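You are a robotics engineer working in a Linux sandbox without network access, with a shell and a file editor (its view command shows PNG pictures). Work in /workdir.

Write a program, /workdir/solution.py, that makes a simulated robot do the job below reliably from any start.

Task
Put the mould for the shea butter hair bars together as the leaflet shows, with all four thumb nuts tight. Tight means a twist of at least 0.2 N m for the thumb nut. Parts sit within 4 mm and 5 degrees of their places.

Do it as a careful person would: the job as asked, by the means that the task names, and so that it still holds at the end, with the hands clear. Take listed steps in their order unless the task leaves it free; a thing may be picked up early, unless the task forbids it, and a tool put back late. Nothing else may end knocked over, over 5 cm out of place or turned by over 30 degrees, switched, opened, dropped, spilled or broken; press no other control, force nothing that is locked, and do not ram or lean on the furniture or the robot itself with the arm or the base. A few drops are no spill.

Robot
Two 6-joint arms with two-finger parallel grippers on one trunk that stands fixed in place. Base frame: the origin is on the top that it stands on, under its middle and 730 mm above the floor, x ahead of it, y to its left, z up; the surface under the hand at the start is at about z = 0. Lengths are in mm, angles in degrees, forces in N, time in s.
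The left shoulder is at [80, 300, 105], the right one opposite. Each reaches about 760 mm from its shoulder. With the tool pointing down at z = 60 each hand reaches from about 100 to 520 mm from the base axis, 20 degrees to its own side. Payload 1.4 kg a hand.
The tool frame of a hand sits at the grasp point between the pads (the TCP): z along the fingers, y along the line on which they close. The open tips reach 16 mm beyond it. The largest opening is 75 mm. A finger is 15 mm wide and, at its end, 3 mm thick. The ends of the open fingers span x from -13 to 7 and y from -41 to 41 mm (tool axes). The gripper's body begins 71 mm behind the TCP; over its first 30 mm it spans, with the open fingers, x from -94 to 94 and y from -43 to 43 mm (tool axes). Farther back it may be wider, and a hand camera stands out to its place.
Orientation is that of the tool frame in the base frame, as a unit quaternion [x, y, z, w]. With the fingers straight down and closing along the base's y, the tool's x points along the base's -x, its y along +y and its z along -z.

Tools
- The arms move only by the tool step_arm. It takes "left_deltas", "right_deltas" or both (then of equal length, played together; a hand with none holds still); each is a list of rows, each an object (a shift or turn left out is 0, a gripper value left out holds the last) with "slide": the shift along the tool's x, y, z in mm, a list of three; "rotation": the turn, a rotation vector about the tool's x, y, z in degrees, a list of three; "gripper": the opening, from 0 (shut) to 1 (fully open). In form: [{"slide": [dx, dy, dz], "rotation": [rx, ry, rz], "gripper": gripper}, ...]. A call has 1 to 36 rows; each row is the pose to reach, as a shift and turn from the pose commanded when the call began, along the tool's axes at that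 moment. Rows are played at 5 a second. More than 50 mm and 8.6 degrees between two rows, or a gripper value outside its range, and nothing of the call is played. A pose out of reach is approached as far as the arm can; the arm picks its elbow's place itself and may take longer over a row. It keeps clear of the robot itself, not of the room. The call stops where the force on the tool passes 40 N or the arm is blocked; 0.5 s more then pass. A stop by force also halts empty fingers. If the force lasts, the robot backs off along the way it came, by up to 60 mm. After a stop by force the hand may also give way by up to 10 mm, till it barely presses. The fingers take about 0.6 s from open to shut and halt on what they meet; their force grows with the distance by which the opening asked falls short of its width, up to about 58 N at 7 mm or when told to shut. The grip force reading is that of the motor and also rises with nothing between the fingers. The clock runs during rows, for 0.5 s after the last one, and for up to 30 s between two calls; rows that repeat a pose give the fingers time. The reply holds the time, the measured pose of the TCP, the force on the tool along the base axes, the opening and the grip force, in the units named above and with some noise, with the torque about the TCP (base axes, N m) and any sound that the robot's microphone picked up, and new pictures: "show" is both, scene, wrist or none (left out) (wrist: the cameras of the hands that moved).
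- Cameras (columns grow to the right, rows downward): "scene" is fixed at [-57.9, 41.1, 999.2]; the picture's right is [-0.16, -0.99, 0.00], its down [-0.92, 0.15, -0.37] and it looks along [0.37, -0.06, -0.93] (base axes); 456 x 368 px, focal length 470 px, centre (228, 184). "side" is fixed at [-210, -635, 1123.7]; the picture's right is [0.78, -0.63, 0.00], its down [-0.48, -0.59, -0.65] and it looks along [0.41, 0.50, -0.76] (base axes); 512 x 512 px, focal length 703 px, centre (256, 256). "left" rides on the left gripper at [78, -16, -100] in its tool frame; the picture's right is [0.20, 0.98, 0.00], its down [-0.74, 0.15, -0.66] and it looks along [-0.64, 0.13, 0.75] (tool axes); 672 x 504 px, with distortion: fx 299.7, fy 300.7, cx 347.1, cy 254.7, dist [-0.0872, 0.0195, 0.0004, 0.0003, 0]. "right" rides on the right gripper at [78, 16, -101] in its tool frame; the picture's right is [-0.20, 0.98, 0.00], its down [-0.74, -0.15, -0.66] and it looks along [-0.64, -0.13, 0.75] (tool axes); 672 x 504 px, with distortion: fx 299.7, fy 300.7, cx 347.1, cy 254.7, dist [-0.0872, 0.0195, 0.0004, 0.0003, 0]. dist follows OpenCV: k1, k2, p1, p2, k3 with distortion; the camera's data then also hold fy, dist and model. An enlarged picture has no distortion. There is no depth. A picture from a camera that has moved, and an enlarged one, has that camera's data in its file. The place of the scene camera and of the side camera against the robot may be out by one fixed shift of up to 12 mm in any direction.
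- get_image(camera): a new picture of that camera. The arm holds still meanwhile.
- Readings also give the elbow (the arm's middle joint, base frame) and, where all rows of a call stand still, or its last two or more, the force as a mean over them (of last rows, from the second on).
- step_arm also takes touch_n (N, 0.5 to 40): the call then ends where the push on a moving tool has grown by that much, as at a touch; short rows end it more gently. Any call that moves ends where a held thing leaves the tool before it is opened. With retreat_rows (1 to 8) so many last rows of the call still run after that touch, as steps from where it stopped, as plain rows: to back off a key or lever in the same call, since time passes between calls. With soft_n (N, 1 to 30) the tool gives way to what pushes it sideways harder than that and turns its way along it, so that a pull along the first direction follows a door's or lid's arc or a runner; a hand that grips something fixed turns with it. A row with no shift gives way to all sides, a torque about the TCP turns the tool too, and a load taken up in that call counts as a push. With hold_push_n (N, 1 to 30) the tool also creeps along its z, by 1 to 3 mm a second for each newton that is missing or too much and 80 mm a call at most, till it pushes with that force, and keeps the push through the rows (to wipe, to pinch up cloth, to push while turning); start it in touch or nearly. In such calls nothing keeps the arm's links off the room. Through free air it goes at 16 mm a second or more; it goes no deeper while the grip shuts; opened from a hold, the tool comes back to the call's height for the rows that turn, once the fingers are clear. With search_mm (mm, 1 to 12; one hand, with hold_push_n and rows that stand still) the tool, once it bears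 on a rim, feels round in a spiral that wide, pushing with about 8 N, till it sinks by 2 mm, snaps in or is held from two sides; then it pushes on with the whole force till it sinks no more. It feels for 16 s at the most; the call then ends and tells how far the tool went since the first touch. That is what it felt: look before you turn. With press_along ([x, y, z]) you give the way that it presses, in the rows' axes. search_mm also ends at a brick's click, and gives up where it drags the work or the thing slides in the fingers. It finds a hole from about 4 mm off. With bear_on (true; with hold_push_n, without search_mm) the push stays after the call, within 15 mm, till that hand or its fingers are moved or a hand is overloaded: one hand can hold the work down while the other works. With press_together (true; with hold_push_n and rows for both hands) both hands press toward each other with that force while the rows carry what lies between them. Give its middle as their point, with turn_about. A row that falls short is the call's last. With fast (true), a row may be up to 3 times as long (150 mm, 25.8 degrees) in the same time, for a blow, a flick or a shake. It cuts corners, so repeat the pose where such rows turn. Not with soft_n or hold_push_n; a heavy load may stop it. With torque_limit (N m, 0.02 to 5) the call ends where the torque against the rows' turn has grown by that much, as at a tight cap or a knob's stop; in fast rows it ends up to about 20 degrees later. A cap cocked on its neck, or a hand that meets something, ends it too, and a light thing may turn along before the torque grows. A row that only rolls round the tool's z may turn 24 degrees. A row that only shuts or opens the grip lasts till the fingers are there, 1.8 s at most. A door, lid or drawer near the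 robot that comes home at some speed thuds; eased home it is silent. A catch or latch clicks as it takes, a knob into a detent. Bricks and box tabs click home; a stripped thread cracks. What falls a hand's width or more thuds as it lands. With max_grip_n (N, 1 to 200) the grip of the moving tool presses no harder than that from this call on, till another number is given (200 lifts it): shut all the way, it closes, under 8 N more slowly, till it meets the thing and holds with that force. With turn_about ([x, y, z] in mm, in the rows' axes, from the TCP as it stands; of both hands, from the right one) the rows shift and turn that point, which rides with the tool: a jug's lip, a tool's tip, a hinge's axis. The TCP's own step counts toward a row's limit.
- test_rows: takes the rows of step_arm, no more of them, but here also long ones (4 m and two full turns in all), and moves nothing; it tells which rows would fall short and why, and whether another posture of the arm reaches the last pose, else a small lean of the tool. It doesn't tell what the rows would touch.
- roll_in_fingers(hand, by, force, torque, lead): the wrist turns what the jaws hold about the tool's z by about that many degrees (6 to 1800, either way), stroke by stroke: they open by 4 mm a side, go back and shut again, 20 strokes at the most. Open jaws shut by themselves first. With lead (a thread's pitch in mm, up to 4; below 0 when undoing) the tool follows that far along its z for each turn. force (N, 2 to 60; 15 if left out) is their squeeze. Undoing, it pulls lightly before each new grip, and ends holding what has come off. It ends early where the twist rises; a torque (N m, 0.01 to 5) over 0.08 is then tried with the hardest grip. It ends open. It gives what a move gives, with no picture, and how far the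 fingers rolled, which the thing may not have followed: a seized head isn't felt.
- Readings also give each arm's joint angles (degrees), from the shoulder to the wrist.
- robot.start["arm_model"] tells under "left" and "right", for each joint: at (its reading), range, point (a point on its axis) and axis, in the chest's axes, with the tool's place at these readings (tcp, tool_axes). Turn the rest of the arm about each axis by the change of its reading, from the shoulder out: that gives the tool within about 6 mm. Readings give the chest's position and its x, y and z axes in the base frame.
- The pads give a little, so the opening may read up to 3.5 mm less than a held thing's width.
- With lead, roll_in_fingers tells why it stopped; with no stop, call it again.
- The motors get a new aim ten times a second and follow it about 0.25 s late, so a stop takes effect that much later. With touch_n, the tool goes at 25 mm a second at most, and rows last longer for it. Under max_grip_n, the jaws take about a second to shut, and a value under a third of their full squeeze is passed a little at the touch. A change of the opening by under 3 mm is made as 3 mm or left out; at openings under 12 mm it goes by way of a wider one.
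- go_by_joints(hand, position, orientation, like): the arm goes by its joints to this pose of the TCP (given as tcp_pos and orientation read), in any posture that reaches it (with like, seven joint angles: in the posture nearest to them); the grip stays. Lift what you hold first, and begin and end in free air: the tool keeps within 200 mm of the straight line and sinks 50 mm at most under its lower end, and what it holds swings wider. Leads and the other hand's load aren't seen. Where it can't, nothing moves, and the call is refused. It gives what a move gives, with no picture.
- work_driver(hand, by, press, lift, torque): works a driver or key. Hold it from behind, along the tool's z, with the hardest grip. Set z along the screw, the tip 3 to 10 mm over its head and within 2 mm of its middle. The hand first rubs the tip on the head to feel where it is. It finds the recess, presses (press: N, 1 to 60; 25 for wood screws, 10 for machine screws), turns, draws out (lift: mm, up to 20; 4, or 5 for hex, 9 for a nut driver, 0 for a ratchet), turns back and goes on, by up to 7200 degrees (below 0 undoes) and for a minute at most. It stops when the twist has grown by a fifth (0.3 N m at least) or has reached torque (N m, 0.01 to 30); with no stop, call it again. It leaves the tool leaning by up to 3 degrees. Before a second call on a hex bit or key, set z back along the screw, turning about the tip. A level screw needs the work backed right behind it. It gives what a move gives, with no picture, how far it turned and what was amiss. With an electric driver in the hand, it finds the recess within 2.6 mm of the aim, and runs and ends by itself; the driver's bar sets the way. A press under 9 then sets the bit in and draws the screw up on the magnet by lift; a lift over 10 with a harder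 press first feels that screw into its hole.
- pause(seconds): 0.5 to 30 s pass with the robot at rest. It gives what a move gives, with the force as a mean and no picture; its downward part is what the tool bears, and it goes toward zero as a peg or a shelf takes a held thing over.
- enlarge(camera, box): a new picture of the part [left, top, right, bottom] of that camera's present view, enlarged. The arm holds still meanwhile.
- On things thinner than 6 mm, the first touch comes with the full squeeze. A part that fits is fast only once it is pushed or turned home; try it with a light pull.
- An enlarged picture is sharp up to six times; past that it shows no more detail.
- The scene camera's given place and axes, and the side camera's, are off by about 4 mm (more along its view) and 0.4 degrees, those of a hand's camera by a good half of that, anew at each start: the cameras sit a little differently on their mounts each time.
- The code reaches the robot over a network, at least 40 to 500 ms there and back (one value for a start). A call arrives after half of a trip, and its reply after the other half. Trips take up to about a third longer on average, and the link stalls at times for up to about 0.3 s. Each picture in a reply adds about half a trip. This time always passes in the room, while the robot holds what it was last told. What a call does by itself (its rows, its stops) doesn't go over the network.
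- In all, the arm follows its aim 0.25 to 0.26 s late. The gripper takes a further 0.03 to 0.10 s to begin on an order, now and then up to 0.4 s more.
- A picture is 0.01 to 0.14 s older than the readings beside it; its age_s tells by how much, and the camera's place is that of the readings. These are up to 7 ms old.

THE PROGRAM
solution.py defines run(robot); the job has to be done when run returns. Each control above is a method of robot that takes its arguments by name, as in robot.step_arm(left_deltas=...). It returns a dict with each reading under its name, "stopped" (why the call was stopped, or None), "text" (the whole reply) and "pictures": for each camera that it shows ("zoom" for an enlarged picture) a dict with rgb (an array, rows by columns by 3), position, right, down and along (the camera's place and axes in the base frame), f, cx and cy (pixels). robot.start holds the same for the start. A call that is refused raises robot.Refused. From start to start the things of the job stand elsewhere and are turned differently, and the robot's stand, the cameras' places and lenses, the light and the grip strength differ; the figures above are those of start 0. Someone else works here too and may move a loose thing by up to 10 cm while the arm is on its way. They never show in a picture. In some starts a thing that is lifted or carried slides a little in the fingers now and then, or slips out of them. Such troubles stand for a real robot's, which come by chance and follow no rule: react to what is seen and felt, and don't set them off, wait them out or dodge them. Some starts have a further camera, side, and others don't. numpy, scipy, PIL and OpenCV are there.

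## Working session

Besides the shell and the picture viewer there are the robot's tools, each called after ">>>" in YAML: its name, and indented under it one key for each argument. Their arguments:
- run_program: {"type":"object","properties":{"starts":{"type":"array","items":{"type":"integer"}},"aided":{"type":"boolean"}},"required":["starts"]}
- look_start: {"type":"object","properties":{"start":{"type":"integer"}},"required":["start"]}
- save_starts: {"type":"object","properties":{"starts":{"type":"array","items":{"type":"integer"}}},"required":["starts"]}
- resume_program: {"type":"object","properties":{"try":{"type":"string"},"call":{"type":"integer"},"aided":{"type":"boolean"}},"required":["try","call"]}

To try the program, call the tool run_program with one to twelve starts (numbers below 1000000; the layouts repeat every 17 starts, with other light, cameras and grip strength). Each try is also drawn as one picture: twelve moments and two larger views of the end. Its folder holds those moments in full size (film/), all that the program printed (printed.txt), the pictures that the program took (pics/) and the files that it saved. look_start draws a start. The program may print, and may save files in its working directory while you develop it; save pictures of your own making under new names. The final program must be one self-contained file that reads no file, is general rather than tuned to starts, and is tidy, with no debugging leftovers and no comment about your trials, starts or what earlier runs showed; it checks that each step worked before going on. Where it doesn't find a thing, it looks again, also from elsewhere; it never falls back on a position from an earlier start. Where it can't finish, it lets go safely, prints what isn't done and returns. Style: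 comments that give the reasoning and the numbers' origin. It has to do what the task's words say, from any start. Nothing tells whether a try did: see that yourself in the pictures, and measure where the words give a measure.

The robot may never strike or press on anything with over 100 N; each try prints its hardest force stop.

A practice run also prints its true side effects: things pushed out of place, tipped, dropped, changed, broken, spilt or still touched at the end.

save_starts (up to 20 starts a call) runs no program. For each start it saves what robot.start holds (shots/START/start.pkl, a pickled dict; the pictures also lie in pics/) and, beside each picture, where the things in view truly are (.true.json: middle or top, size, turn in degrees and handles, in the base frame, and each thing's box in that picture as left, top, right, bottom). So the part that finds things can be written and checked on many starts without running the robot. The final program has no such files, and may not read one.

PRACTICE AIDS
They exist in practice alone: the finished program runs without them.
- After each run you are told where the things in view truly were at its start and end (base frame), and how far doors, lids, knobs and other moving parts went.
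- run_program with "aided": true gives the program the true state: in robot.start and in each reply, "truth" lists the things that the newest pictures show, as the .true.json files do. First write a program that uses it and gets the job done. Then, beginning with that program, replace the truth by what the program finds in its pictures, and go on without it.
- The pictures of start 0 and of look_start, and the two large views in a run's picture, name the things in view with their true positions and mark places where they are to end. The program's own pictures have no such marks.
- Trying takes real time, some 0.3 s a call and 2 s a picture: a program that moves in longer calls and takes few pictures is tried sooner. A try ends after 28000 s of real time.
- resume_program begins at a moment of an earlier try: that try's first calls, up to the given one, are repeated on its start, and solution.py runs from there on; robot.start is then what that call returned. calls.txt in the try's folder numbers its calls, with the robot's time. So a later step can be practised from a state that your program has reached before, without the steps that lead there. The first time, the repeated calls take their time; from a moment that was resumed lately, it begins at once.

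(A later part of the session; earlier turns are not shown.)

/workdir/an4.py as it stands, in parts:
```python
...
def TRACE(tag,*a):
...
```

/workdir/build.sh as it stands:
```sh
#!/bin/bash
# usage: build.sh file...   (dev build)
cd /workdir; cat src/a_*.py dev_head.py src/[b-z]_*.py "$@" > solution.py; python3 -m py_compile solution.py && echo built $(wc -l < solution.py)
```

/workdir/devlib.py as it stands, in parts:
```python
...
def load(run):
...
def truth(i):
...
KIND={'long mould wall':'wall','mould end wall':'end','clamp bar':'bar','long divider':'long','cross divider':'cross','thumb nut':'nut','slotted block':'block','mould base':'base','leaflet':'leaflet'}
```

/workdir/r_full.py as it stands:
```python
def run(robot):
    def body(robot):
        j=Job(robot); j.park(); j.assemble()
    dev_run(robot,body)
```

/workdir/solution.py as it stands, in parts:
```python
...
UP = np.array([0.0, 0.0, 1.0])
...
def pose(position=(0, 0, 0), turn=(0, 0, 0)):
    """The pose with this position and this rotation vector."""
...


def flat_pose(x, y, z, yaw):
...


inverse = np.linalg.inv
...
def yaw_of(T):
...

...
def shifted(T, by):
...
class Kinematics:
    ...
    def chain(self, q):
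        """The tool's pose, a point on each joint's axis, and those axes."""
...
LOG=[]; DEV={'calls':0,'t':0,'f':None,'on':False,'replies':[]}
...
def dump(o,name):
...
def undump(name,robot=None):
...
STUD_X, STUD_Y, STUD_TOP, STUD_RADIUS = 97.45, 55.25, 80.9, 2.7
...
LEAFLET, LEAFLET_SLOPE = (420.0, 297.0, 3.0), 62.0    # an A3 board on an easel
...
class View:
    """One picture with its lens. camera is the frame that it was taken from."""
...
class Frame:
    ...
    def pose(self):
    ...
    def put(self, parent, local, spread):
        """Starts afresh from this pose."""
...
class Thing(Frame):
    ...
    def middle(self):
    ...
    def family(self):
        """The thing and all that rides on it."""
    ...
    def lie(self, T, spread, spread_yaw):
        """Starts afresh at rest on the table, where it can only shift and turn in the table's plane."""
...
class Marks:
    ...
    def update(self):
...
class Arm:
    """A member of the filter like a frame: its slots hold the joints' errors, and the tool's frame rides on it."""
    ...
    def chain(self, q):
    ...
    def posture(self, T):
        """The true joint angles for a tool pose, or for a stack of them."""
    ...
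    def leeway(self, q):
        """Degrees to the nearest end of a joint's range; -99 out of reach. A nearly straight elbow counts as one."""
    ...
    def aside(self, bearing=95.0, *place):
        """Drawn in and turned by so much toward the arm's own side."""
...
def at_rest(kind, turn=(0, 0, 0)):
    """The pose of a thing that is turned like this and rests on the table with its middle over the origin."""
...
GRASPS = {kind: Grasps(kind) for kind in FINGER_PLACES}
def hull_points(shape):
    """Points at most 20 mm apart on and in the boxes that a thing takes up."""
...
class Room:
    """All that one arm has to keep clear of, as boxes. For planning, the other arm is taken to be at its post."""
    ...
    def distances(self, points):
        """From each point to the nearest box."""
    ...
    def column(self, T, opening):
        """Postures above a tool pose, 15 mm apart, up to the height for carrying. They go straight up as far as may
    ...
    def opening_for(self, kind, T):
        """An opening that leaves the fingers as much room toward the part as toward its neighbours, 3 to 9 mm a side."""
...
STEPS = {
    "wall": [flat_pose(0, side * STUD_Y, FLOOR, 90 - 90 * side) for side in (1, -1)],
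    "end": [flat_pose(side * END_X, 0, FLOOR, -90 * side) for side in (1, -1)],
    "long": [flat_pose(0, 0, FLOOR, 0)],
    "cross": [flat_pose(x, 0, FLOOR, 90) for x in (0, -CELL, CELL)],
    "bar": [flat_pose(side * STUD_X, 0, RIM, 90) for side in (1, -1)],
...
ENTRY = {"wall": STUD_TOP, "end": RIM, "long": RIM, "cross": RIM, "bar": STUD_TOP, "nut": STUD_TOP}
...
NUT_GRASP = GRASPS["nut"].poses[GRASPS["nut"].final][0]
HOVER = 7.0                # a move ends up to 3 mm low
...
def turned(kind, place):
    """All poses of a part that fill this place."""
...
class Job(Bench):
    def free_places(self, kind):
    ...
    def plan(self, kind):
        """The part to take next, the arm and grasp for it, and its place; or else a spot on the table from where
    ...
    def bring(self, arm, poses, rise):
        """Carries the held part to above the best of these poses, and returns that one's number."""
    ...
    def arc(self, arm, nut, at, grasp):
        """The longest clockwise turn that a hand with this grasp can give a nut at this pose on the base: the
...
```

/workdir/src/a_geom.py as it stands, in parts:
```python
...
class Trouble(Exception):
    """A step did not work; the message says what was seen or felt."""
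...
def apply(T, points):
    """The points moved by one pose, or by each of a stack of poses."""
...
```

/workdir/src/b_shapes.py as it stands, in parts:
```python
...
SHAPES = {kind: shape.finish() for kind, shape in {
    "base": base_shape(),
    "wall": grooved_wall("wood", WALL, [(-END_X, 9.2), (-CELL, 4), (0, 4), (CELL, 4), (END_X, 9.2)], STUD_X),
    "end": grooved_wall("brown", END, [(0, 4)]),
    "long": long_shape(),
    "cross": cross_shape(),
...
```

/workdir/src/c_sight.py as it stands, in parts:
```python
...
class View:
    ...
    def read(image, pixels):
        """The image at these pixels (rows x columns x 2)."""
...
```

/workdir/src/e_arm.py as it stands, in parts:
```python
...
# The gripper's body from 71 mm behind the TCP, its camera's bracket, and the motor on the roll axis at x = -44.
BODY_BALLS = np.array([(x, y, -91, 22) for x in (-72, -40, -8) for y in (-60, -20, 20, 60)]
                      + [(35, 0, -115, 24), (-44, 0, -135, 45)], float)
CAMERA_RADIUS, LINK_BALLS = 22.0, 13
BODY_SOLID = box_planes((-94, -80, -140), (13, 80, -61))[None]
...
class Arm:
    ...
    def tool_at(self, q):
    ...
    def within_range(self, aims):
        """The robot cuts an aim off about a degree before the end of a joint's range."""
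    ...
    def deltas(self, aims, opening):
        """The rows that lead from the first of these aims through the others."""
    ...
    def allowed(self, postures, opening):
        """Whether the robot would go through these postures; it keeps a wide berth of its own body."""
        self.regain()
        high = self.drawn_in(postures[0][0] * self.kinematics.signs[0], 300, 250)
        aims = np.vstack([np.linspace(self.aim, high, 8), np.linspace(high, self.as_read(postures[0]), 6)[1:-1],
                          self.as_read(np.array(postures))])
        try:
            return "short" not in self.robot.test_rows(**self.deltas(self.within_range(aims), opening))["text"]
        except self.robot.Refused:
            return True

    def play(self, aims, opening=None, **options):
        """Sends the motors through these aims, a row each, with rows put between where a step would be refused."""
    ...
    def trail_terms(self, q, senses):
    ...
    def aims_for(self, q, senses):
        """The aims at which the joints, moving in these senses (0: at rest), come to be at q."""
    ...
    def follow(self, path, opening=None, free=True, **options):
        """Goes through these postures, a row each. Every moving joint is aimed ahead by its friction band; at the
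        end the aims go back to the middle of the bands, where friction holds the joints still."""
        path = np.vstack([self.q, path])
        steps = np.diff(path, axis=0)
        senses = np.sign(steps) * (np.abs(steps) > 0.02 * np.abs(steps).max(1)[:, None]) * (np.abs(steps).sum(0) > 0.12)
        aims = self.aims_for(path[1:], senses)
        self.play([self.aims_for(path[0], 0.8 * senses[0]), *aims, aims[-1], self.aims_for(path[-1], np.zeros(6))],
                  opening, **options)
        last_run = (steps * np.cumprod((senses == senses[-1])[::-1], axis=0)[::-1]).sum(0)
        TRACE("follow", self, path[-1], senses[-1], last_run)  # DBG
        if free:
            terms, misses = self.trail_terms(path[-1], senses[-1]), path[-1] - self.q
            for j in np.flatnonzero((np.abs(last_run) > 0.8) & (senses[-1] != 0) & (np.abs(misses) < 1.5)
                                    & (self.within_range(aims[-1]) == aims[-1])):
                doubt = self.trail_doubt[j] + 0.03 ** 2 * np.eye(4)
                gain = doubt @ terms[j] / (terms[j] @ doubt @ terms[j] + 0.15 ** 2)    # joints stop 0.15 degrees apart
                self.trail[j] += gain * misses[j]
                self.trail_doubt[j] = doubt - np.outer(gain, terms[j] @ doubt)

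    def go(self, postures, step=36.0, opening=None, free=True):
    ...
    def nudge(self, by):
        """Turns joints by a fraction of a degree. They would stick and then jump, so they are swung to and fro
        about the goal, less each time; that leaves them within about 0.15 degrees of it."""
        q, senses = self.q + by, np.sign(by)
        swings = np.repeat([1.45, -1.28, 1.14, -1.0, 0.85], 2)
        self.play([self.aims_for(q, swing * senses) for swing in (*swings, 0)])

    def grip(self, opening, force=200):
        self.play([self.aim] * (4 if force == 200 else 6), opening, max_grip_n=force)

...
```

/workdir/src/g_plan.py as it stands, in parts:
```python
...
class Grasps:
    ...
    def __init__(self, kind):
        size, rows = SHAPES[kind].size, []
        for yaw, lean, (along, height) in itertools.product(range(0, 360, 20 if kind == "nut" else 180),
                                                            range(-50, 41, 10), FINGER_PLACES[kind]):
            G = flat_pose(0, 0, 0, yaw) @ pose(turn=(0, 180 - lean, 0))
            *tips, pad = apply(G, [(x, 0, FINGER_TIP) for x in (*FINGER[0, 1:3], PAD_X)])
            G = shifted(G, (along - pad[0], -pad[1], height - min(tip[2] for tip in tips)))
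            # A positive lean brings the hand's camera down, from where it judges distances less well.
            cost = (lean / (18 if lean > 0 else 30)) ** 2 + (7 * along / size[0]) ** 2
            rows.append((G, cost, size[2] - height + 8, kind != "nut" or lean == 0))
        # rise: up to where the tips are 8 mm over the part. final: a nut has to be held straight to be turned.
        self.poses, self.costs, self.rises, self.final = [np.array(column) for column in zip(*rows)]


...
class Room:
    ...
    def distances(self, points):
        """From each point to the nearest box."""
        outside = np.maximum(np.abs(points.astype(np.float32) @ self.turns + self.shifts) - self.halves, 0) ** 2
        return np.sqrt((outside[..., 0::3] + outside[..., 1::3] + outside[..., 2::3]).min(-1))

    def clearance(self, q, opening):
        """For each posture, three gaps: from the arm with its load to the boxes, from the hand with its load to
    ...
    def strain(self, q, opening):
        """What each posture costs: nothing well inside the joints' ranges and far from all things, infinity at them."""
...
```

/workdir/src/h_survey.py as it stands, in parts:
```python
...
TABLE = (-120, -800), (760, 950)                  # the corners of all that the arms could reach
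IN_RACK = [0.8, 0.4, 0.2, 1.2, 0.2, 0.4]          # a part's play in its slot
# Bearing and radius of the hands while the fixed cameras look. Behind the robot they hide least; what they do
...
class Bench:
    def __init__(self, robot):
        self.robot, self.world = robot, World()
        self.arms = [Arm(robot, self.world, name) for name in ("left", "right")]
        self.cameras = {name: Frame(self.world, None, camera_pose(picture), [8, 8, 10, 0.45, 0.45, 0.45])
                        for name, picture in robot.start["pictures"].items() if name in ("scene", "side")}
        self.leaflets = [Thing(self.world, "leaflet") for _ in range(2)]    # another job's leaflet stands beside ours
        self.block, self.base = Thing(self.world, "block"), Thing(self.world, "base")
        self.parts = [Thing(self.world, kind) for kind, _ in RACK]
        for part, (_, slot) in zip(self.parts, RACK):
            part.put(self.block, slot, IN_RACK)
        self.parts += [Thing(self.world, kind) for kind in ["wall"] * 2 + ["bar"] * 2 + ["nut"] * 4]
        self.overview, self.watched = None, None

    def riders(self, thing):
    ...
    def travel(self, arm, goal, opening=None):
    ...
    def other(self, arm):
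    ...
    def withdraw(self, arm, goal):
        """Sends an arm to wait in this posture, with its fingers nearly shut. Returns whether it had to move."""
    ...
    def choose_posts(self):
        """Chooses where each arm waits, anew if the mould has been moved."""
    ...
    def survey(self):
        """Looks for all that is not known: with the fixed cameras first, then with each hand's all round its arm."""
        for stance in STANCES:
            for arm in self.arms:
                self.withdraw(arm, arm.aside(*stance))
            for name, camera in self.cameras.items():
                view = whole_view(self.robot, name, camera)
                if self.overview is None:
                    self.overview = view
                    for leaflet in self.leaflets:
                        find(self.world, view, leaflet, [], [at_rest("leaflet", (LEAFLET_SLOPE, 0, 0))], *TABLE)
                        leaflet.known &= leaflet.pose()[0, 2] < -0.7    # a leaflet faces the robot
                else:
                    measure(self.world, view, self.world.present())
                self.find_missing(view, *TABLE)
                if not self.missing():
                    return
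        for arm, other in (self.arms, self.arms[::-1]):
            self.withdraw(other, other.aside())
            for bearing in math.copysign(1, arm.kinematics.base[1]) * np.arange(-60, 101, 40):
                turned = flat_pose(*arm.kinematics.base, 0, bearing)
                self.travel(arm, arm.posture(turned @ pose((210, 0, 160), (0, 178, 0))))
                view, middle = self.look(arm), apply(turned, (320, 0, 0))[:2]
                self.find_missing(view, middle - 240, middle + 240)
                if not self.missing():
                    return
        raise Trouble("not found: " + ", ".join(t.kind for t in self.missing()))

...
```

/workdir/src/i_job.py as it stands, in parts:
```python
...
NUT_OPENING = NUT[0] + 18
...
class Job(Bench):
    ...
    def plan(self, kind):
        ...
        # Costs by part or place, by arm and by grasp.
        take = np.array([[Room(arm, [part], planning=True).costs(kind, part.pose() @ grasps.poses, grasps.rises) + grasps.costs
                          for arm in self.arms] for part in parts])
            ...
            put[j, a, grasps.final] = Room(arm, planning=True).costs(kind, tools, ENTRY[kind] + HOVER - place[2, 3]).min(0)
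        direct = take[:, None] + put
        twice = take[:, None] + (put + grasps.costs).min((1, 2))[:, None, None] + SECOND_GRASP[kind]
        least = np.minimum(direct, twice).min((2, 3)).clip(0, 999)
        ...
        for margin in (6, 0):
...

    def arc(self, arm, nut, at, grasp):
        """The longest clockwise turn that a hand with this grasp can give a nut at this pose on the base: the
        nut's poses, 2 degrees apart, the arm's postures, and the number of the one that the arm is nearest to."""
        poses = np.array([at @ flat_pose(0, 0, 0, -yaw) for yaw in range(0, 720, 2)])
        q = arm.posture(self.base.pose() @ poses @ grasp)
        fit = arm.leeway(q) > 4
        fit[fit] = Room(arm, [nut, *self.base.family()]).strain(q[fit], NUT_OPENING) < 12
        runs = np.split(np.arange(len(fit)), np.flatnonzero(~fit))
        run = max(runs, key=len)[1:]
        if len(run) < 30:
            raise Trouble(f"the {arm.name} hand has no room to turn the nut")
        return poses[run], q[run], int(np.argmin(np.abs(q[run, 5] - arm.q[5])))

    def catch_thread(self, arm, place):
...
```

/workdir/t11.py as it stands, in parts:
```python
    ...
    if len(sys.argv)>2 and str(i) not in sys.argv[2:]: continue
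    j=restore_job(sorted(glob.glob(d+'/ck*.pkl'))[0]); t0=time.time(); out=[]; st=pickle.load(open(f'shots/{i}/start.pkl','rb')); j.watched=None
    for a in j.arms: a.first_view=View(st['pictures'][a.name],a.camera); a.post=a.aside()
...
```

```bash
cd /workdir; cp -r src old/src_015; rm -rf runs/015_start11/pics/[1-7][0-9][0-9][0-9]_* ; for f in runs/015_start11/o[1-7]???*.jpg runs/015_start11/ck[1-7]???.pkl; do rm $f; done; python3 - <<'E'
import re
def sub(f,a,b):
    s=open(f).read(); assert s.count(a)==1,(f,a,s.count(a)); open(f,'w').write(s.replace(a,b))
# body corner
sub('src/e_arm.py','''BODY_BALLS = np.array([(x, y, -91, 22) for x in (-72, -40, -8) for y in (-60, -20, 20, 60)]
''','''BODY_BALLS = np.array([(x, y, -91, 22) for x in (-72, -40, -8) for y in (-60, -20, 20, 60)]
                      + [(-87, y, -78, 9) for y in (-30, 0, 30)]
''')
sub('src/g_plan.py','''            # A positive lean brings''','''            outside = np.maximum(np.abs(apply(G, BODY_BALLS[:, :3]) - SHAPES[kind].middle) - size / 2, 0)
            if (np.linalg.norm(outside, axis=1) - BODY_BALLS[:, 3]).min() < 8:    # the gripper's body would meet the part
                continue
            # A positive lean brings''')
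sub('src/g_plan.py','''        outside = np.maximum(np.abs(points.astype(np.float32) @ self.turns + self.shifts) - self.halves, 0) ** 2
        return np.sqrt((outside[..., 0::3] + outside[..., 1::3] + outside[..., 2::3]).min(-1))
''','''        squares = []
        for some in np.array_split(points.reshape(-1, 3).astype(np.float32), points.size // 3000 + 1):
            outside = np.maximum(np.abs(some @ self.turns + self.shifts) - self.halves, 0) ** 2
            squares.append((outside[:, 0::3] + outside[:, 1::3] + outside[:, 2::3]).min(1))
        return np.sqrt(np.concatenate(squares)).reshape(points.shape[:-1])
''')
sub('src/e_arm.py','''            return "short" not in self.robot.test_rows(**self.deltas(self.within_range(aims), opening))["text"]
        except self.robot.Refused:
            return True
''','''            text = self.robot.test_rows(**self.deltas(self.within_range(aims), opening))["text"]
        except self.robot.Refused:
            return True
        return "short" not in text or "other arm" in text    # the true way there keeps clear of the other arm
''')
sub('src/e_arm.py','''            terms, misses = self.trail_terms(path[-1], senses[-1]), path[-1] - self.q
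            for j in np.flatnonzero((np.abs(last_run) > 0.8) & (senses[-1] != 0) & (np.abs(misses) < 1.5)
                                    & (self.within_range(aims[-1]) == aims[-1])):
                doubt = self.trail_doubt[j] + 0.03 ** 2 * np.eye(4)
                gain = doubt @ terms[j] / (terms[j] @ doubt @ terms[j] + 0.15 ** 2)    # joints stop 0.15 degrees apart
                self.trail[j] += gain * misses[j]
                self.trail_doubt[j] = doubt - np.outer(gain, terms[j] @ doubt)
''','''            self.learn(path[-1], senses[-1], (np.abs(last_run) > 0.8) & (senses[-1] != 0))

    def learn(self, goal, senses, moved):
        """Corrects the bands and biases of the joints that moved by how far from their goal they stopped."""
        terms, misses, aims = self.trail_terms(goal, senses), goal - self.q, self.aims_for(goal, senses)
        for j in np.flatnonzero(moved & (np.abs(misses) < 1.5) & (self.within_range(aims) == aims)):
            doubt = self.trail_doubt[j] + 0.05 ** 2 * np.eye(4)
            gain = doubt @ terms[j] / (terms[j] @ doubt @ terms[j] + 0.15 ** 2)    # joints stop 0.15 degrees apart
            self.trail[j] += gain * misses[j]
            self.trail_doubt[j] = doubt - np.outer(gain, terms[j] @ doubt)
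''')
sub('src/e_arm.py','''        self.play([self.aims_for(q, swing * senses) for swing in (*swings, 0)])
''','''        self.play([self.aims_for(q, swing * senses) for swing in (*swings, 0)])
        TRACE("say", f"nudge {by[3:].round(2).tolist()} left {(q - self.q).round(2).tolist()} trail {self.trail[3:].round(2).tolist()}")  # DBG
        self.learn(q, np.zeros(6), senses != 0)
''')
E
python3 - <<'E'
from devlib import *
for i in range(17):
    th=truth(i); 
    print(i,' '.join('%s(%d,%d,%d)'%(KIND[t['name']][:3],*t['centre'][:2],t.get('turn',t.get('yaw',0))) for t in sorted(th,key=lambda t:t['name']) if t['name'] in KIND and KIND[t['name']] in('base','block','wall','bar','nut','leaflet')))
print(truth(0)[0]); print({t['name'] for i in range(17) for t in truth(i)})
E
```

```text
0 bar(133,-36,103) bar(192,126,-89) wal(338,268,92) wal(398,288,88) blo(345,-293,-24) nut(92,75,-82) nut(225,357,3) nut(450,322,-56) nut(244,305,145)
1 bar(132,143,160) bar(242,380,37) wal(503,545,175) wal(436,286,97) nut(437,481,97) nut(141,529,-178) nut(280,618,-147) nut(176,237,81)
2 bar(192,757,161) bar(141,522,165) wal(446,715,81) wal(185,592,-1) nut(185,391,-126) nut(16,736,-3) nut(374,693,116) nut(296,812,-65)
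3 bar(121,-146,167) bar(157,83,81) lea(584,-223,-86) wal(399,153,-95) wal(469,149,-84) blo(242,-360,5) nut(420,-39,-169) nut(260,183,-11) nut(324,128,-89) nut(265,88,133)
4 bar(539,485,79) bar(296,420,-89) wal(362,452,81) wal(431,143,-76) nut(165,441,-130) nut(67,424,-21) nut(131,184,-83) nut(26,564,-157)
5 bar(156,408,-15) bar(444,48,72) wal(316,227,-82) wal(413,242,99) blo(290,-288,24) nut(252,223,-149) nut(400,445,96) nut(529,265,145) nut(123,216,-127)
6 bar(384,293,5) bar(418,175,97) wal(401,394,2) wal(108,-11,82) blo(242,-317,8) nut(124,200,157) nut(314,206,-114) nut(233,156,-163) nut(232,355,41)
7 bar(78,128,-121) bar(190,277,-106) lea(581,-137,-87) wal(351,190,-96) wal(401,195,90) blo(323,-318,2) nut(502,112,90) nut(232,118,-175) nut(144,-142,21) nut(484,197,144)
8 bar(283,83,84) bar(134,106,-20) wal(354,129,-95) wal(403,193,91) blo(286,-420,-14) nut(189,7,100) nut(519,208,4) nut(343,291,62) nut(134,31,120)
9 bar(384,483,79) bar(459,496,96) wal(195,760,6) wal(157,422,-103) nut(243,615,111) nut(80,508,164) nut(143,581,-179) nut(368,599,108)
10 bar(159,374,108) bar(486,302,-49) lea(553,-93,-88) wal(303,250,76) wal(375,224,90) blo(250,-258,7) nut(213,194,62) nut(264,392,179) nut(182,107,-23) nut(392,387,-143)
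11 bar(241,294,-101) bar(103,86,121) wal(364,331,-92) wal(472,340,-107) blo(287,-270,-13) nut(305,351,25) nut(206,432,177) nut(312,428,158) nut(130,240,151)
12 bar(162,391,20) bar(275,448,-96) wal(343,471,-100) wal(401,445,90) nut(190,138,-67) nut(170,516,-153) nut(561,425,175) nut(90,175,73)
13 bar(113,459,159) bar(248,486,-65) wal(324,543,-90) wal(405,548,-95) nut(233,603,-58) nut(307,711,128) nut(194,383,146) nut(136,594,-76)
14 bar(208,278,60) bar(214,395,-174) wal(334,337,-88) wal(394,327,92) blo(326,-223,-25) nut(413,517,178) nut(455,200,-2) nut(142,78,176) nut(-18,172,94)
15 bar(311,337,-83) bar(286,205,-156) wal(413,-6,84) wal(406,356,90) blo(301,-248,-2) nut(107,51,3) nut(252,308,-132) nut(138,212,123) nut(519,274,-174)
16 bar(163,246,-113) bar(36,588,-109) wal(450,368,-77) wal(374,590,-26) nut(315,446,153) nut(132,400,-141) nut(237,589,-10) nut(340,684,-118)
{'name': 'long mould wall', 'centre': [338.0, 268.0, 23.0], 'size': [222.0, 20.0, 45.0], 'yaw': 92.0, 'tilt': 0, 'foot_top_z': [0.0, 45.0], 'box': [107, -11, 566, 120]}
{'slotted block', 'mould end wall', 'long mould wall', 'large hair roller', 'leaflet', 'clamp bar', 'cross divider', 'long divider', 'thumb nut', 'small hair roller', 'medium hair roller'}
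```

```bash
cd /workdir; cat > mklay.py <<'E'
from devlib import *
exec(open('solution.py').read())
L={}
for i in range(17):
    f=sorted(glob.glob(f'runs/008_start{i}/ck*.pkl'))[:1] if i<9 else sorted(glob.glob(f'runs/015_start{i}/ck*.pkl'))[1:2]
    lay={'parts':[(KIND[t['name']],flat_pose(*t['centre'][:2],0,t['yaw'])) for t in truth(i) if KIND.get(t['name']) in('wall','bar','nut')]}
    if f:
        j=undump(f[0]); lay.update(base=j.base.local,block=j.block.local,leaflets=[l.local for l in j.leaflets if l.known])
    else:
        lay.update(base=flat_pose(301,280,0,-90),block=flat_pose(211,34.5,0,8),leaflets=[flat_pose(551,397,0,-90)@at_rest('leaflet',(62,0,0))])
    L[i]=lay; print(i,len(lay['parts']),lay['base'][:2,3],round(yaw_of(lay['base'])),lay['block'][:2,3],round(yaw_of(lay['block'])),[(l[:2,3].round().tolist(),round(yaw_of(l))) for l in lay['leaflets']])
pickle.dump(L,open('layouts.pkl','wb'))
E
python3 mklay.py
```

```text
0 8 [302.8 -22.1] 90 [ 344.2 -295.2] -24 [([579.0, 12.0], -91)]
1 8 [298.8 187.2] 91 [233.4 -87. ] -9 [([575.0, 180.0], -89)]
2 8 [285.2 367.6] 90 [219.7  88.2] -2 [([545.0, 336.0], -84), ([496.0, -306.0], -90)]
3 8 [ 299.5 -115.1] 90 [ 242.  -354.4] 6 [([566.0, -217.0], -86)]
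4 8 [298.2 184.3] 90 [ 258.9 -116.5] 23 [([575.0, 175.0], -89)]
5 8 [288.9 -15.3] 90 [ 278.5 -283.1] 24 [([566.0, -14.0], -90)]
6 8 [298.8  -8.6] 90 [ 239.3 -305.3] 8 [([584.0, 14.0], -89)]
7 8 [306.7 -77.8] 90 [ 330. -325.] 2 [([565.0, -146.0], -86)]
8 8 [ 309.5 -126.7] 90 [ 293.1 -428.1] -14 [([552.0, -128.0], -93)]
9 8 [301.  277.3] 90 [328.5   2.3] 4 [([582.0, 289.0], -91)]
10 8 [298.3 -21.4] 90 [ 249.4 -259.6] 7 [([536.0, -93.0], -87)]
11 8 [300.4  39.9] 90 [ 284.2 -256.2] -13 [([542.0, -81.0], -83)]
12 8 [305.2 187.5] 90 [194.6 -90.5] -18 [([523.0, 147.0], -86)]
13 8 [301. 280.] -90 [211.   34.5] 8 [([552.0, 397.0], -90)]
14 8 [293.8  83.5] 90 [ 319.9 -219.7] -25 [([571.0, 72.0], -93)]
15 8 [293.8  27. ] 90 [ 294.1 -250.4] -2 [([558.0, -23.0], -89)]
16 8 [302.3 277. ] 90 [256.2  -4.4] 35 [([587.0, 302.0], -90), ([8.0, 87.0], -90)]
```

```bash
cd /workdir; cat > t17.py <<'E'
# offline planning check: moves are teleports. usage: t17.py seed layouts...
from devlib import *
import resource
exec(open('solution.py').read())
L=pickle.load(open('layouts.pkl','rb'))
class Fake:
    class Refused(Exception): pass
    def __init__(s,i): s.start=pickle.load(open(f'shots/{i}/start.pkl','rb'))
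def tele(arm,q): arm.q=np.array(q); arm.links=arm.chain(arm.q)
def go(self,postures,step=0,opening=None,free=True):
    for q in postures: assert self.leeway(q)>-1,('leeway',self.leeway(q))
    tele(self,postures[-1]); self.opening=self.opening if opening is None else opening
Arm.go=go; Arm.allowed=lambda *a:True; Arm.regain=lambda s:None
seed=int(sys.argv[1]); rng=np.random.default_rng(seed)
def build(i):
    j=Job(Fake(i)); lay=L[i]
    for a in j.arms: tele(a,a.aside(140,400)); a.opening=14
    for l,T in zip(j.leaflets,[T for T in lay['leaflets'] if T[0,3]>300]): l.lie(T,1,1)
    j.base.lie(lay['base'],1,1); j.block.lie(lay['block'],1,1)
    for p in j.riders(j.block): p.known=True
    for k,T in lay['parts']: [p for p in j.parts if p.kind==k and not p.known][0].lie(T,1,1)
    if seed:
        for t in [j.block]+[p for p in j.parts if p.parent is None]:
            old=t.local
            for _ in range(30):
                t.local=shifted(old,np.r_[rng.uniform(-70,70,2),0])@flat_pose(0,0,0,rng.normal()*20)
                m=t.middle()[:2]; r=min(np.linalg.norm(m-a.kinematics.base) for a in j.arms)
                if (t is j.block or 100<r<560) and Room(j.arms[0],t.family()).distances(apply(t.local,hull_points(t.shape))).min()>20: break
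            else: t.local=old
    st=j.robot.start; v=View(st['pictures']['scene'],j.cameras['scene']); v.rgb[:]=100; v.smooth[:]=100; j.overview=v
    return j
for i in map(int,sys.argv[2:]):
    j=build(i); t0=time.time(); out=[]; j.choose_posts()
    for kind in STEPS:
        n=0
        while j.free_places(kind) and n<12:
            n+=1; LOG.clear()
            try:
                part,arm,g,place,spot=j.plan(kind); G=GRASPS[kind].poses[g]; cost=[x for x in LOG if x[0]=='say'][-1][1].split()[4]
                j.withdraw(j.other(arm),j.other(arm).post); T=part.pose()@G; op=Room(arm,[part]).opening_for(kind,T)
                j.travel(arm,Room(arm).column(shifted(T,GRASPS[kind].rises[g]*UP),op)[-1],op); tele(arm,arm.posture(shifted(T,16*UP))); arm.opening=part.shape.size[1]
                part.put(arm.tool,inverse(G),np.ones(6)); arm.held=part
                lean=-round(math.degrees(math.asin(G[2,0]))); arc=''
                if spot is None:
                    opts=turned(kind,place)
                    if kind=='nut':
                        opts=j.arc(arm,part,shifted(place,(STUD_TOP-place[2,3])*UP),inverse(part.local))[0][:1]; opts[:,2,3]=place[2,3]
                    P=opts[j.bring(arm,j.base.pose()@opts,ENTRY[kind]-place[2,3]+HOVER)]
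                    part.put(j.base,P,np.ones(6)); arm.held=None
                    if kind=='nut': arc='(%d)'%(2*len(j.arc(arm,part,part.local,NUT_GRASP)[0]))
                    tele(arm,arm.posture(part.pose()@G)); arm.opening=Room(arm,[part]).opening_for(kind,arm.tool.pose())
                else: j.bring(arm,[spot],20); part.lie(spot,1,1)
                arm.held=None
                out.append('%s%s%s:%s%s%s'%(kind[0],arm.name[0].upper(),'>' if spot is not None else '',cost,'/%d'%lean if lean else '',arc))
            except Trouble as e:
                out.append('!!!%s: %s'%(kind,e)); 
                for a in j.arms: a.held=None
                for p,P in zip([p for p in j.parts if p.kind==kind and p.parent is not j.base],j.free_places(kind)): p.put(j.base,P,np.ones(6))
    print(i,'%.0fs %dMB'%(time.time()-t0,resource.getrusage(0).ru_maxrss/1024),' '.join(out),flush=True)
E
python3 - <<'E'
def sub(f,a,b):
    s=open(f).read(); assert s.count(a)==1,(f,a,s.count(a)); open(f,'w').write(s.replace(a,b))
sub('/workdir/src/h_survey.py','''(LEAFLET_SLOPE, 0, 0))], *TABLE)''','''(LEAFLET_SLOPE, 0, 0))], *BACK)''')
sub('/workdir/src/h_survey.py','''IN_RACK =''','''BACK = (380, -800), (760, 950)                    # an easel cannot stand nearer, among the arms and the work
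IN_RACK =''')
E
./build.sh r_full.py; export OMP_NUM_THREADS=1 OPENBLAS_NUM_THREADS=1; (python3 t17.py 0 0 1 2 3 4 5 6 7 8 > a.txt 2>&1 &  python3 t17.py 0 9 10 11 12 13 14 15 16 > b.txt 2>&1; wait); cat a.txt b.txt
```

```text
built 2154
0 3s 232MB wL:1.3/10 wL:3.1/20 eR:0.7 eR:3.1/10 lR:2.0 cR:2.7/10 cR:2.8/10 cR:3.2/10 bL:3.3 bR:3.3 nL:2.7(244) nL:3.2(240) !!!nut: the right arm has no free way
1 3s 276MB wL:1.2 wL:3.8/20 eR:3.4/20 eL:4.2/30 lL:5.4/30 cL:3.0/10 cL:3.2/10 cL:3.3/10 bL:2.8 bL:3.1 nL:2.8(244) nL:3.6(242) nL:4.1(252) nL:4.3(240)
2 3s 295MB wL:0.7 wL:7.7/30 eL:0.4 eL>:14.4 eL:0.5 lL:1.2 cL:2.2/10 cL:2.2/10 cL:2.3/10 bL:3.0 bL:4.8 nL:3.9(252) nL:5.5(244) nL:6.2(242) nL>:15.0/30 nL:2.9(246)
3 3s 313MB wL:4.2/20 wL:6.3/20 eR:0.2 eR:0.8 lR:1.2 cR:2.5/10 cR:2.7/10 cR:3.8 bR:2.9/-10 bL:3.8 nL:3.5(240) nR:4.0(248) nR:4.3(242) !!!nut: the left hand has no room to turn the nut
4 3s 341MB wL:0.7/-10 wL:1.4 eR:3.4/20 eL:4.5/30 lL:5.2/30 cL:4.4/20 cR:5.2/-20 cL:5.5/30 bL:3.0 bL:10.2/10 nL:2.7(252) nL:3.1(240) nL:3.2(242) nL:5.3(244)
5 2s 363MB wL:1.6/10 wL:2.0/10 eR:0.5 eR:2.5/10 lR:1.6 cR:2.5/10 cR:3.0/10 cR:3.3/10 bL:3.2/-10 bR:6.6/20 nL:3.4(244) !!!nut: the left hand has no room to turn the nut
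6 3s 394MB wL:2.4/10 wR:6.5/10 eR:0.4 eR:2.8/20 lR:1.6 cR:2.6/10 cR:5.0/10 cR:6.9/-30 bL:3.5 bL:6.0/-20 nL:2.7(242) nL:3.2(240) !!!nut: the left hand has no room to turn the nut
7 3s 421MB wL:2.3/10 wL:3.8/20 eR:0.5 eR:1.6/10 lR:1.8 cR:2.5/10 cR:2.5/10 cR:2.8/10 bL:4.8/10 bL:7.6/-30 nR:2.9(242) nR:4.2(246) nL:4.3(240) nL:6.0(88)
8 3s 451MB wL:3.7/20 wL:6.1/30 eR:0.4 eR:1.0 lR:1.6 cR:2.4/10 cR:2.4/10 cR:2.6/10 bR:4.0 bL:4.3/10 nR:3.0(248) nR:3.3(242) nL:3.5(240) !!!nut: the left hand has no room to turn the nut
9 3s 232MB wL:0.1 wL:2.5/-10 eL:2.1/10 eR>:15.4 eL:0.5 lL:2.7/10 cL:2.7/10 cL:3.3/20 cL:3.4/20 bL:3.6 bL:4.4 nL:2.6(248) nL:3.0(242) nL:3.5(242) nL:3.8(248)
10 3s 276MB wL:1.4/10 wL:2.7/20 eR:0.5 eR:2.2/10 lR:1.6 cR:2.6/10 cR:3.2/10 cR:7.7/-30 bL:4.4 bL:5.8/-30 nL:3.2(244) nL:3.2(240) nR:3.9(244) nL>:9.0 nR:3.4(240)
11 3s 296MB wL:1.6 wL:1.6/10 eR:0.8 eR:5.1/-10 lR:2.3/10 cR:2.9/10 cR:3.2/10 cR:4.1/20 bL:3.0 bL:4.2/10 nL:2.8(246) nL:3.0(242) nL:3.6(238) nL>:10.5/-20 nR:4.7(240)
12 3s 298MB wL:0.6 wL:1.1 eR:3.5/20 eL:3.8/20 lR:6.5/30 cL:3.1/10 cL:3.2/10 cL:3.8/10 bL:3.3 bL:4.9/-10 nL:2.8(244) nL:3.2(240) nL:6.0(244) nL>:12.3/-30 nL:2.5(252)
13 3s 309MB wL:0.9 wL:1.3 eL:0.5 eL>:14.6 eL:0.7 lL:1.3 cL:2.4/10 cL:2.4/10 cL:2.5/10 bL:3.0/-10 bL:3.0 nL:3.1(250) nL:3.2(242) nL:4.0(248) nL:4.9(242)
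14 2s 336MB wL:0.5 wL:1.4/10 eR:1.5/10 eR>:14.5 eL:0.6 lR:2.8/10 cR:3.2/10 cR:4.1/20 cR:5.4/-30 bL:3.0/-10 bL:4.0 !!!nut: the left arm has no free way
15 3s 364MB wL:1.8/10 wL:2.5/10 eR:0.8 eR:4.3/20 lR:2.3/10 cR:2.8/10 cR:3.1/10 cR:3.9/20 bL:3.1 bL:4.3/10 nL:3.6(90) nR:3.8(238) nL:4.7(240) nL:5.9(246)
16 3s 395MB wL:1.0 wL:1.6 eL:0.8 eL>:14.9 eL:0.2 lL:1.4 cL:2.8/10 cL:2.9/10 cL:2.9/10 bL:3.1 bL:10.1/-10 nL:3.0(248) nL:3.1(242) nL:4.1(248) nL:4.8(242)
```

```bash
cd /workdir; cat > t18.py <<'E'
import sys; sys.argv=['x','0']
exec(open('t17.py').read())
for i in (0,3,5,6,7,8,10,14,15,1,9):
    j=build(i); j.choose_posts()
    for k in list(STEPS)[:5]:
        for p,P in zip([p for p in j.parts if p.kind==k],STEPS[k]): p.put(j.base,P,np.ones(6))
    out=[]
    for P in STEPS['nut']:
        s='(%d,%d)'%tuple((j.base.pose()@P)[:2,3])
        for arm in j.arms:
            poses=np.array([P@flat_pose(0,0,0,-y) for y in range(0,360,4)]); q=arm.posture(j.base.pose()@poses@NUT_GRASP); lw=arm.leeway(q); ok=lw>4
            if ok.any():
                R=Room(arm,j.base.family(),planning=True); th,own,_=R.clearance(q[ok],NUT_OPENING); st=R.strain(q[ok],NUT_OPENING)
                s+=' %s lee%d own[%d..%d] th%d fit%d'%(arm.name[0],4*ok.sum(),own.min(),own.max(),th.min(),4*(st<12).sum())
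            else: s+=' %s -%.0f'%(arm.name[0],lw.max())
        out.append(s)
    print(i,' | '.join(out))
print(j.arms[0].kinematics.low,j.arms[0].kinematics.high,j.arms[0].kinematics.base)
E
python3 t18.py
```

```text
0 (357,-119) l --23 r lee240 own[159..210] th77 fit240 | (247,-119) l lee24 own[253..259] th50 fit24 r lee244 own[96..147] th70 fit244 | (358,75) l lee240 own[180..227] th104 fit240 r -1 | (247,75) l lee244 own[122..171] th110 fit244 r lee140 own[225..253] th21 fit140
3 (354,-212) l --99 r lee240 own[134..181] th63 fit240 | (244,-212) l --99 r lee248 own[52..100] th64 fit248 | (354,-17) l lee92 own[235..254] th66 fit92 r lee200 own[208..251] th44 fit200 | (244,-17) l lee240 own[176..222] th87 fit240 r lee240 own[155..201] th40 fit240
5 (344,-112) l --7 r lee240 own[155..204] th63 fit240 | (234,-113) l lee52 own[245..263] th61 fit52 r lee244 own[94..143] th82 fit244 | (343,82) l lee240 own[169..215] th104 fit240 r -2 | (233,81) l lee244 own[113..161] th97 fit244 r lee144 own[224..254] th7 fit144
6 (353,-106) l --6 r lee240 own[163..211] th92 fit240 | (243,-105) l lee60 own[243..261] th55 fit60 r lee244 own[103..154] th99 fit244 | (354,88) l lee240 own[170..220] th100 fit240 r --1 | (243,89) l lee240 own[111..161] th67 fit240 r lee104 own[232..253] th34 fit104
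7 (362,-174) l --99 r lee244 own[147..196] th68 fit244 | (251,-175) l --16 r lee248 own[72..121] th69 fit248 | (361,19) l lee176 own[217..253] th88 fit176 r lee72 own[240..258] th8 fit72 | (251,19) l lee240 own[154..203] th86 fit240 r lee240 own[179..227] th18 fit240
8 (364,-224) l --99 r lee244 own[139..186] th78 fit244 | (254,-224) l --99 r lee248 own[55..103] th93 fit248 | (364,-29) l lee48 own[246..263] th90 fit48 r lee204 own[207..250] th27 fit204 | (254,-29) l lee240 own[187..233] th68 fit240 r lee244 own[152..199] th10 fit244
10 (354,-118) l --15 r lee240 own[157..208] th61 fit240 | (243,-119) l lee24 own[252..258] th44 fit24 r lee244 own[94..144] th64 fit244 | (352,76) l lee240 own[175..222] th72 fit240 r -1 | (242,75) l lee244 own[118..169] th67 fit244 r lee152 own[223..257] th17 fit152
14 (349,-13) l lee116 own[230..254] th10 fit116 r lee216 own[204..250] th97 fit216 | (238,-14) l lee240 own[170..218] th19 fit240 r lee240 own[154..200] th82 fit240 | (348,181) l lee244 own[135..186] th90 fit244 r --99 | (238,180) l lee248 own[59..110] th112 fit248 r --18
15 (349,-70) l -3 r lee236 own[176..224] th88 fit236 | (238,-70) l lee184 own[212..253] th5 fit184 r lee244 own[120..169] th85 fit244 | (348,124) l lee240 own[152..201] th100 fit240 r --20 | (238,124) l lee248 own[89..137] th110 fit248 r lee16 own[254..257] th61 fit16
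1 (355,90) l lee240 own[172..219] th97 fit240 r --2 | (244,89) l lee244 own[114..161] th83 fit244 r lee104 own[233..253] th71 fit104 | (353,285) l lee240 own[124..172] th112 fit240 r --99 | (242,284) l lee252 own[36..84] th71 fit252 r --99
9 (356,180) l lee244 own[138..188] th83 fit244 r --99 | (246,179) l lee248 own[66..115] th89 fit248 r --21 | (355,375) l lee244 own[127..178] th111 fit244 r --99 | (245,374) l lee248 own[48..98] th110 fit248 r --99
[-148.  -88.    2.  -88.    2. -118.] [173. 118. 175.  88. 178. 118.] [ 59.9 300. ]
```

```bash
cd /workdir; cat > edit.py <<'E'
def sub(f,a,b):
    f='/workdir/src/'+f if '/' not in f else f
    s=open(f).read(); assert s.count(a)==1,(f,a,s.count(a)); open(f,'w').write(s.replace(a,b))
E
python3 - <<'E'
from edit import sub
sub('i_job.py','''        direct = take[:, None] + put
''','''            if kind == "nut":    # short strokes make slow work: under a quarter turn, the other hand has to do it
                stroke = 2 * len(self.strokes(Room(arm, self.base.family(), planning=True), place, NUT_GRASP)[0])
                put[j, a] += ((240 - stroke) / 50) ** 2 if stroke >= 90 else np.inf
        direct = take[:, None] + put
''')
sub('i_job.py','''    def arc(self, arm, nut, at, grasp):
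        """The longest clockwise turn that a hand with this grasp can give a nut at this pose on the base: the
        nut's poses, 2 degrees apart, the arm's postures, and the number of the one that the arm is nearest to."""
        poses = np.array([at @ flat_pose(0, 0, 0, -yaw) for yaw in range(0, 720, 2)])
        q = arm.posture(self.base.pose() @ poses @ grasp)
        fit = arm.leeway(q) > 4
        fit[fit] = Room(arm, [nut, *self.base.family()]).strain(q[fit], NUT_OPENING) < 12
        runs = np.split(np.arange(len(fit)), np.flatnonzero(~fit))
        run = max(runs, key=len)[1:]
        if len(run) < 30:
            raise Trouble(f"the {arm.name} hand has no room to turn the nut")
        return poses[run], q[run], int(np.argmin(np.abs(q[run, 5] - arm.q[5])))
''','''    def strokes(self, room, at, grasp):
        """The longest clockwise turn that a hand with this grasp can give a nut at this pose on the base: the
        nut's poses, 2 degrees apart, and the arm's postures."""
        poses = np.array([at @ flat_pose(0, 0, 0, -yaw) for yaw in range(0, 720, 2)])
        q = room.arm.posture(self.base.pose() @ poses @ grasp)
        fit = room.arm.leeway(q) > 4
        fit[fit] = room.strain(q[fit], NUT_OPENING) < 12
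        run = max(np.split(np.arange(len(fit)), np.flatnonzero(~fit)), key=len)[1:]
        return poses[run], q[run]

    def arc(self, arm, nut, at, grasp):
        """That turn as things stand, and the number of the posture in it that the arm is nearest to."""
        poses, q = self.strokes(Room(arm, [nut, *self.base.family()]), at, grasp)
        if len(q) < 20:
            raise Trouble(f"the {arm.name} hand has no room to turn the nut")
        return poses, q, int(np.argmin(np.abs(q[:, 5] - arm.q[5])))
''')
E
./build.sh r_full.py; cat > t19.py <<'E'
import sys
src=open('t17.py').read().replace("out.append('!!!%s: %s'%(kind,e));","out.append('!!!%s: %s'%(kind,e)); DBGWAY(e);")
def DBGWAY(e):
    import traceback
    tb=e.__traceback__
    print([f.name for f in traceback.extract_tb(tb)])
    while tb.tb_next: tb=tb.tb_next
    v=tb.tb_frame.f_locals
    if 'ends' in v:
        R=v['self']; print('ends',v['ends'],'clear',np.array(R.clearance(v['ends'],v['opening'])),'wanted',v['wanted'],R.arm.tool_at(v['ends'])[:,:3,3], 'other',[a.tool.pose()[:3,3] for a in R.arm.world.arms if a is not R.arm])
        for vias in v['ways'][:5]:
            path=np.array([v['ends'][0],*vias,v['ends'][1]]); s=np.vstack([np.linspace(a,b,2+int(np.abs(b-a).max()/2)) for a,b in zip(path,path[1:])]); c=np.array(R.clearance(s,v['opening'])); print(c.min(1),c.argmin(1),len(s))
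exec(src)
E
python3 t19.py 0 0 14 3 5 6 8
```

```text
built 2161
['<module>', 'bring', 'travel', 'way']
ends [[  78.6   26.6   68.3   83.3   88.8   60.7]
 [  37.1   13.8   88.9   78.1   89.4 -112.7]] clear [[ 13.7  30. ]
 [219.9 178.9]
 [115.6 110.8]] wanted [12.7 18.  18. ] [[  90.1   74.3  140. ]
 [ 359.4 -120.7  129.8]] other [array([369.4, 308.7, 201. ])]
[-13.5 152.8 110.8] [ 7 37 87] 88
[-22.  109.8 110.8] [ 6 42 89] 90
[-22.  110.4 110.8] [  6  55 108] 109
[-17.8 143.3 110.8] [  6  38 101] 102
[-22.  100.2 110.8] [  6  56 122] 123
0 3s 232MB wL:1.3/10 wL:3.1/20 eR:0.7 eR:3.1/10 lR:2.0 cR:2.7/10 cR:2.8/10 cR:3.2/10 bL:3.3 bR:3.3 nL:2.8(244) !!!nut: the right arm has no free way
['<module>', 'travel', 'way']
ends [[ 48.   31.4  62.   83.3  88.9  48.2]
 [112.4 -19.5 119.3  79.8  89.1  26.4]] clear [[ 31.5  17.7]
 [237.   56.1]
 [113.4 113.4]] wanted [16.7 18.  18. ] [[292.1 -14.  138.1]
 [-18.1 174.  129.2]] other [array([ 344.2, -250.8,  170.5])]
[-48.   56.1 113.4] [25 33 33] 34
[-24.   56.1 113.4] [30 40 40] 41
[-17.8  56.1 113.4] [44 56 56] 57
[-48.   56.1 113.4] [24 44 44] 45
[-42.   56.1 113.4] [47 67 67] 68
14 3s 276MB wL:0.5 wL:1.4/10 eR:1.5/10 eR>:14.5 eL:0.6 lR:2.8/10 cR:3.2/10 cR:4.1/20 cR:5.4/-30 bL:3.0/-10 bL:4.0 !!!nut: the left arm has no free way
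3 4s 296MB wL:4.2/20 wL:6.3/20 eR:0.2 eR:0.8 lR:1.2 cR:2.5/10 cR:2.7/10 cR:3.8 bR:2.9/-10 bL:3.8 nL:3.5(240) nR:4.3(242) nL>:8.6 nR:3.3(248) nR:13.2(100)
5 4s 318MB wL:1.6/10 wL:2.0/10 eR:0.5 eR:2.5/10 lR:1.6 cR:2.5/10 cR:3.0/10 cR:3.3/10 bL:3.2/-10 bR:6.6/20 nL:3.1(240) nL:3.4(244) nL>:10.3/-20 nR:6.9(246) nL>:11.2/10 nR:3.2(240)
6 3s 335MB wL:2.4/10 wR:6.5/10 eR:0.4 eR:2.8/20 lR:1.6 cR:2.6/10 cR:5.0/10 cR:6.9/-30 bL:3.5 bL:6.0/-20 nL:2.7(242) nL:3.3(240) nR:7.2(244) nL>:9.5/-20 nR:4.3(240)
8 3s 364MB wL:3.7/20 wL:6.1/30 eR:0.4 eR:1.0 lR:1.6 cR:2.4/10 cR:2.4/10 cR:2.6/10 bR:4.0 bL:4.3/10 nR:3.3(242) nL:3.5(240) nL>:10.4 nR:2.7(248) nR:12.0(102)
```

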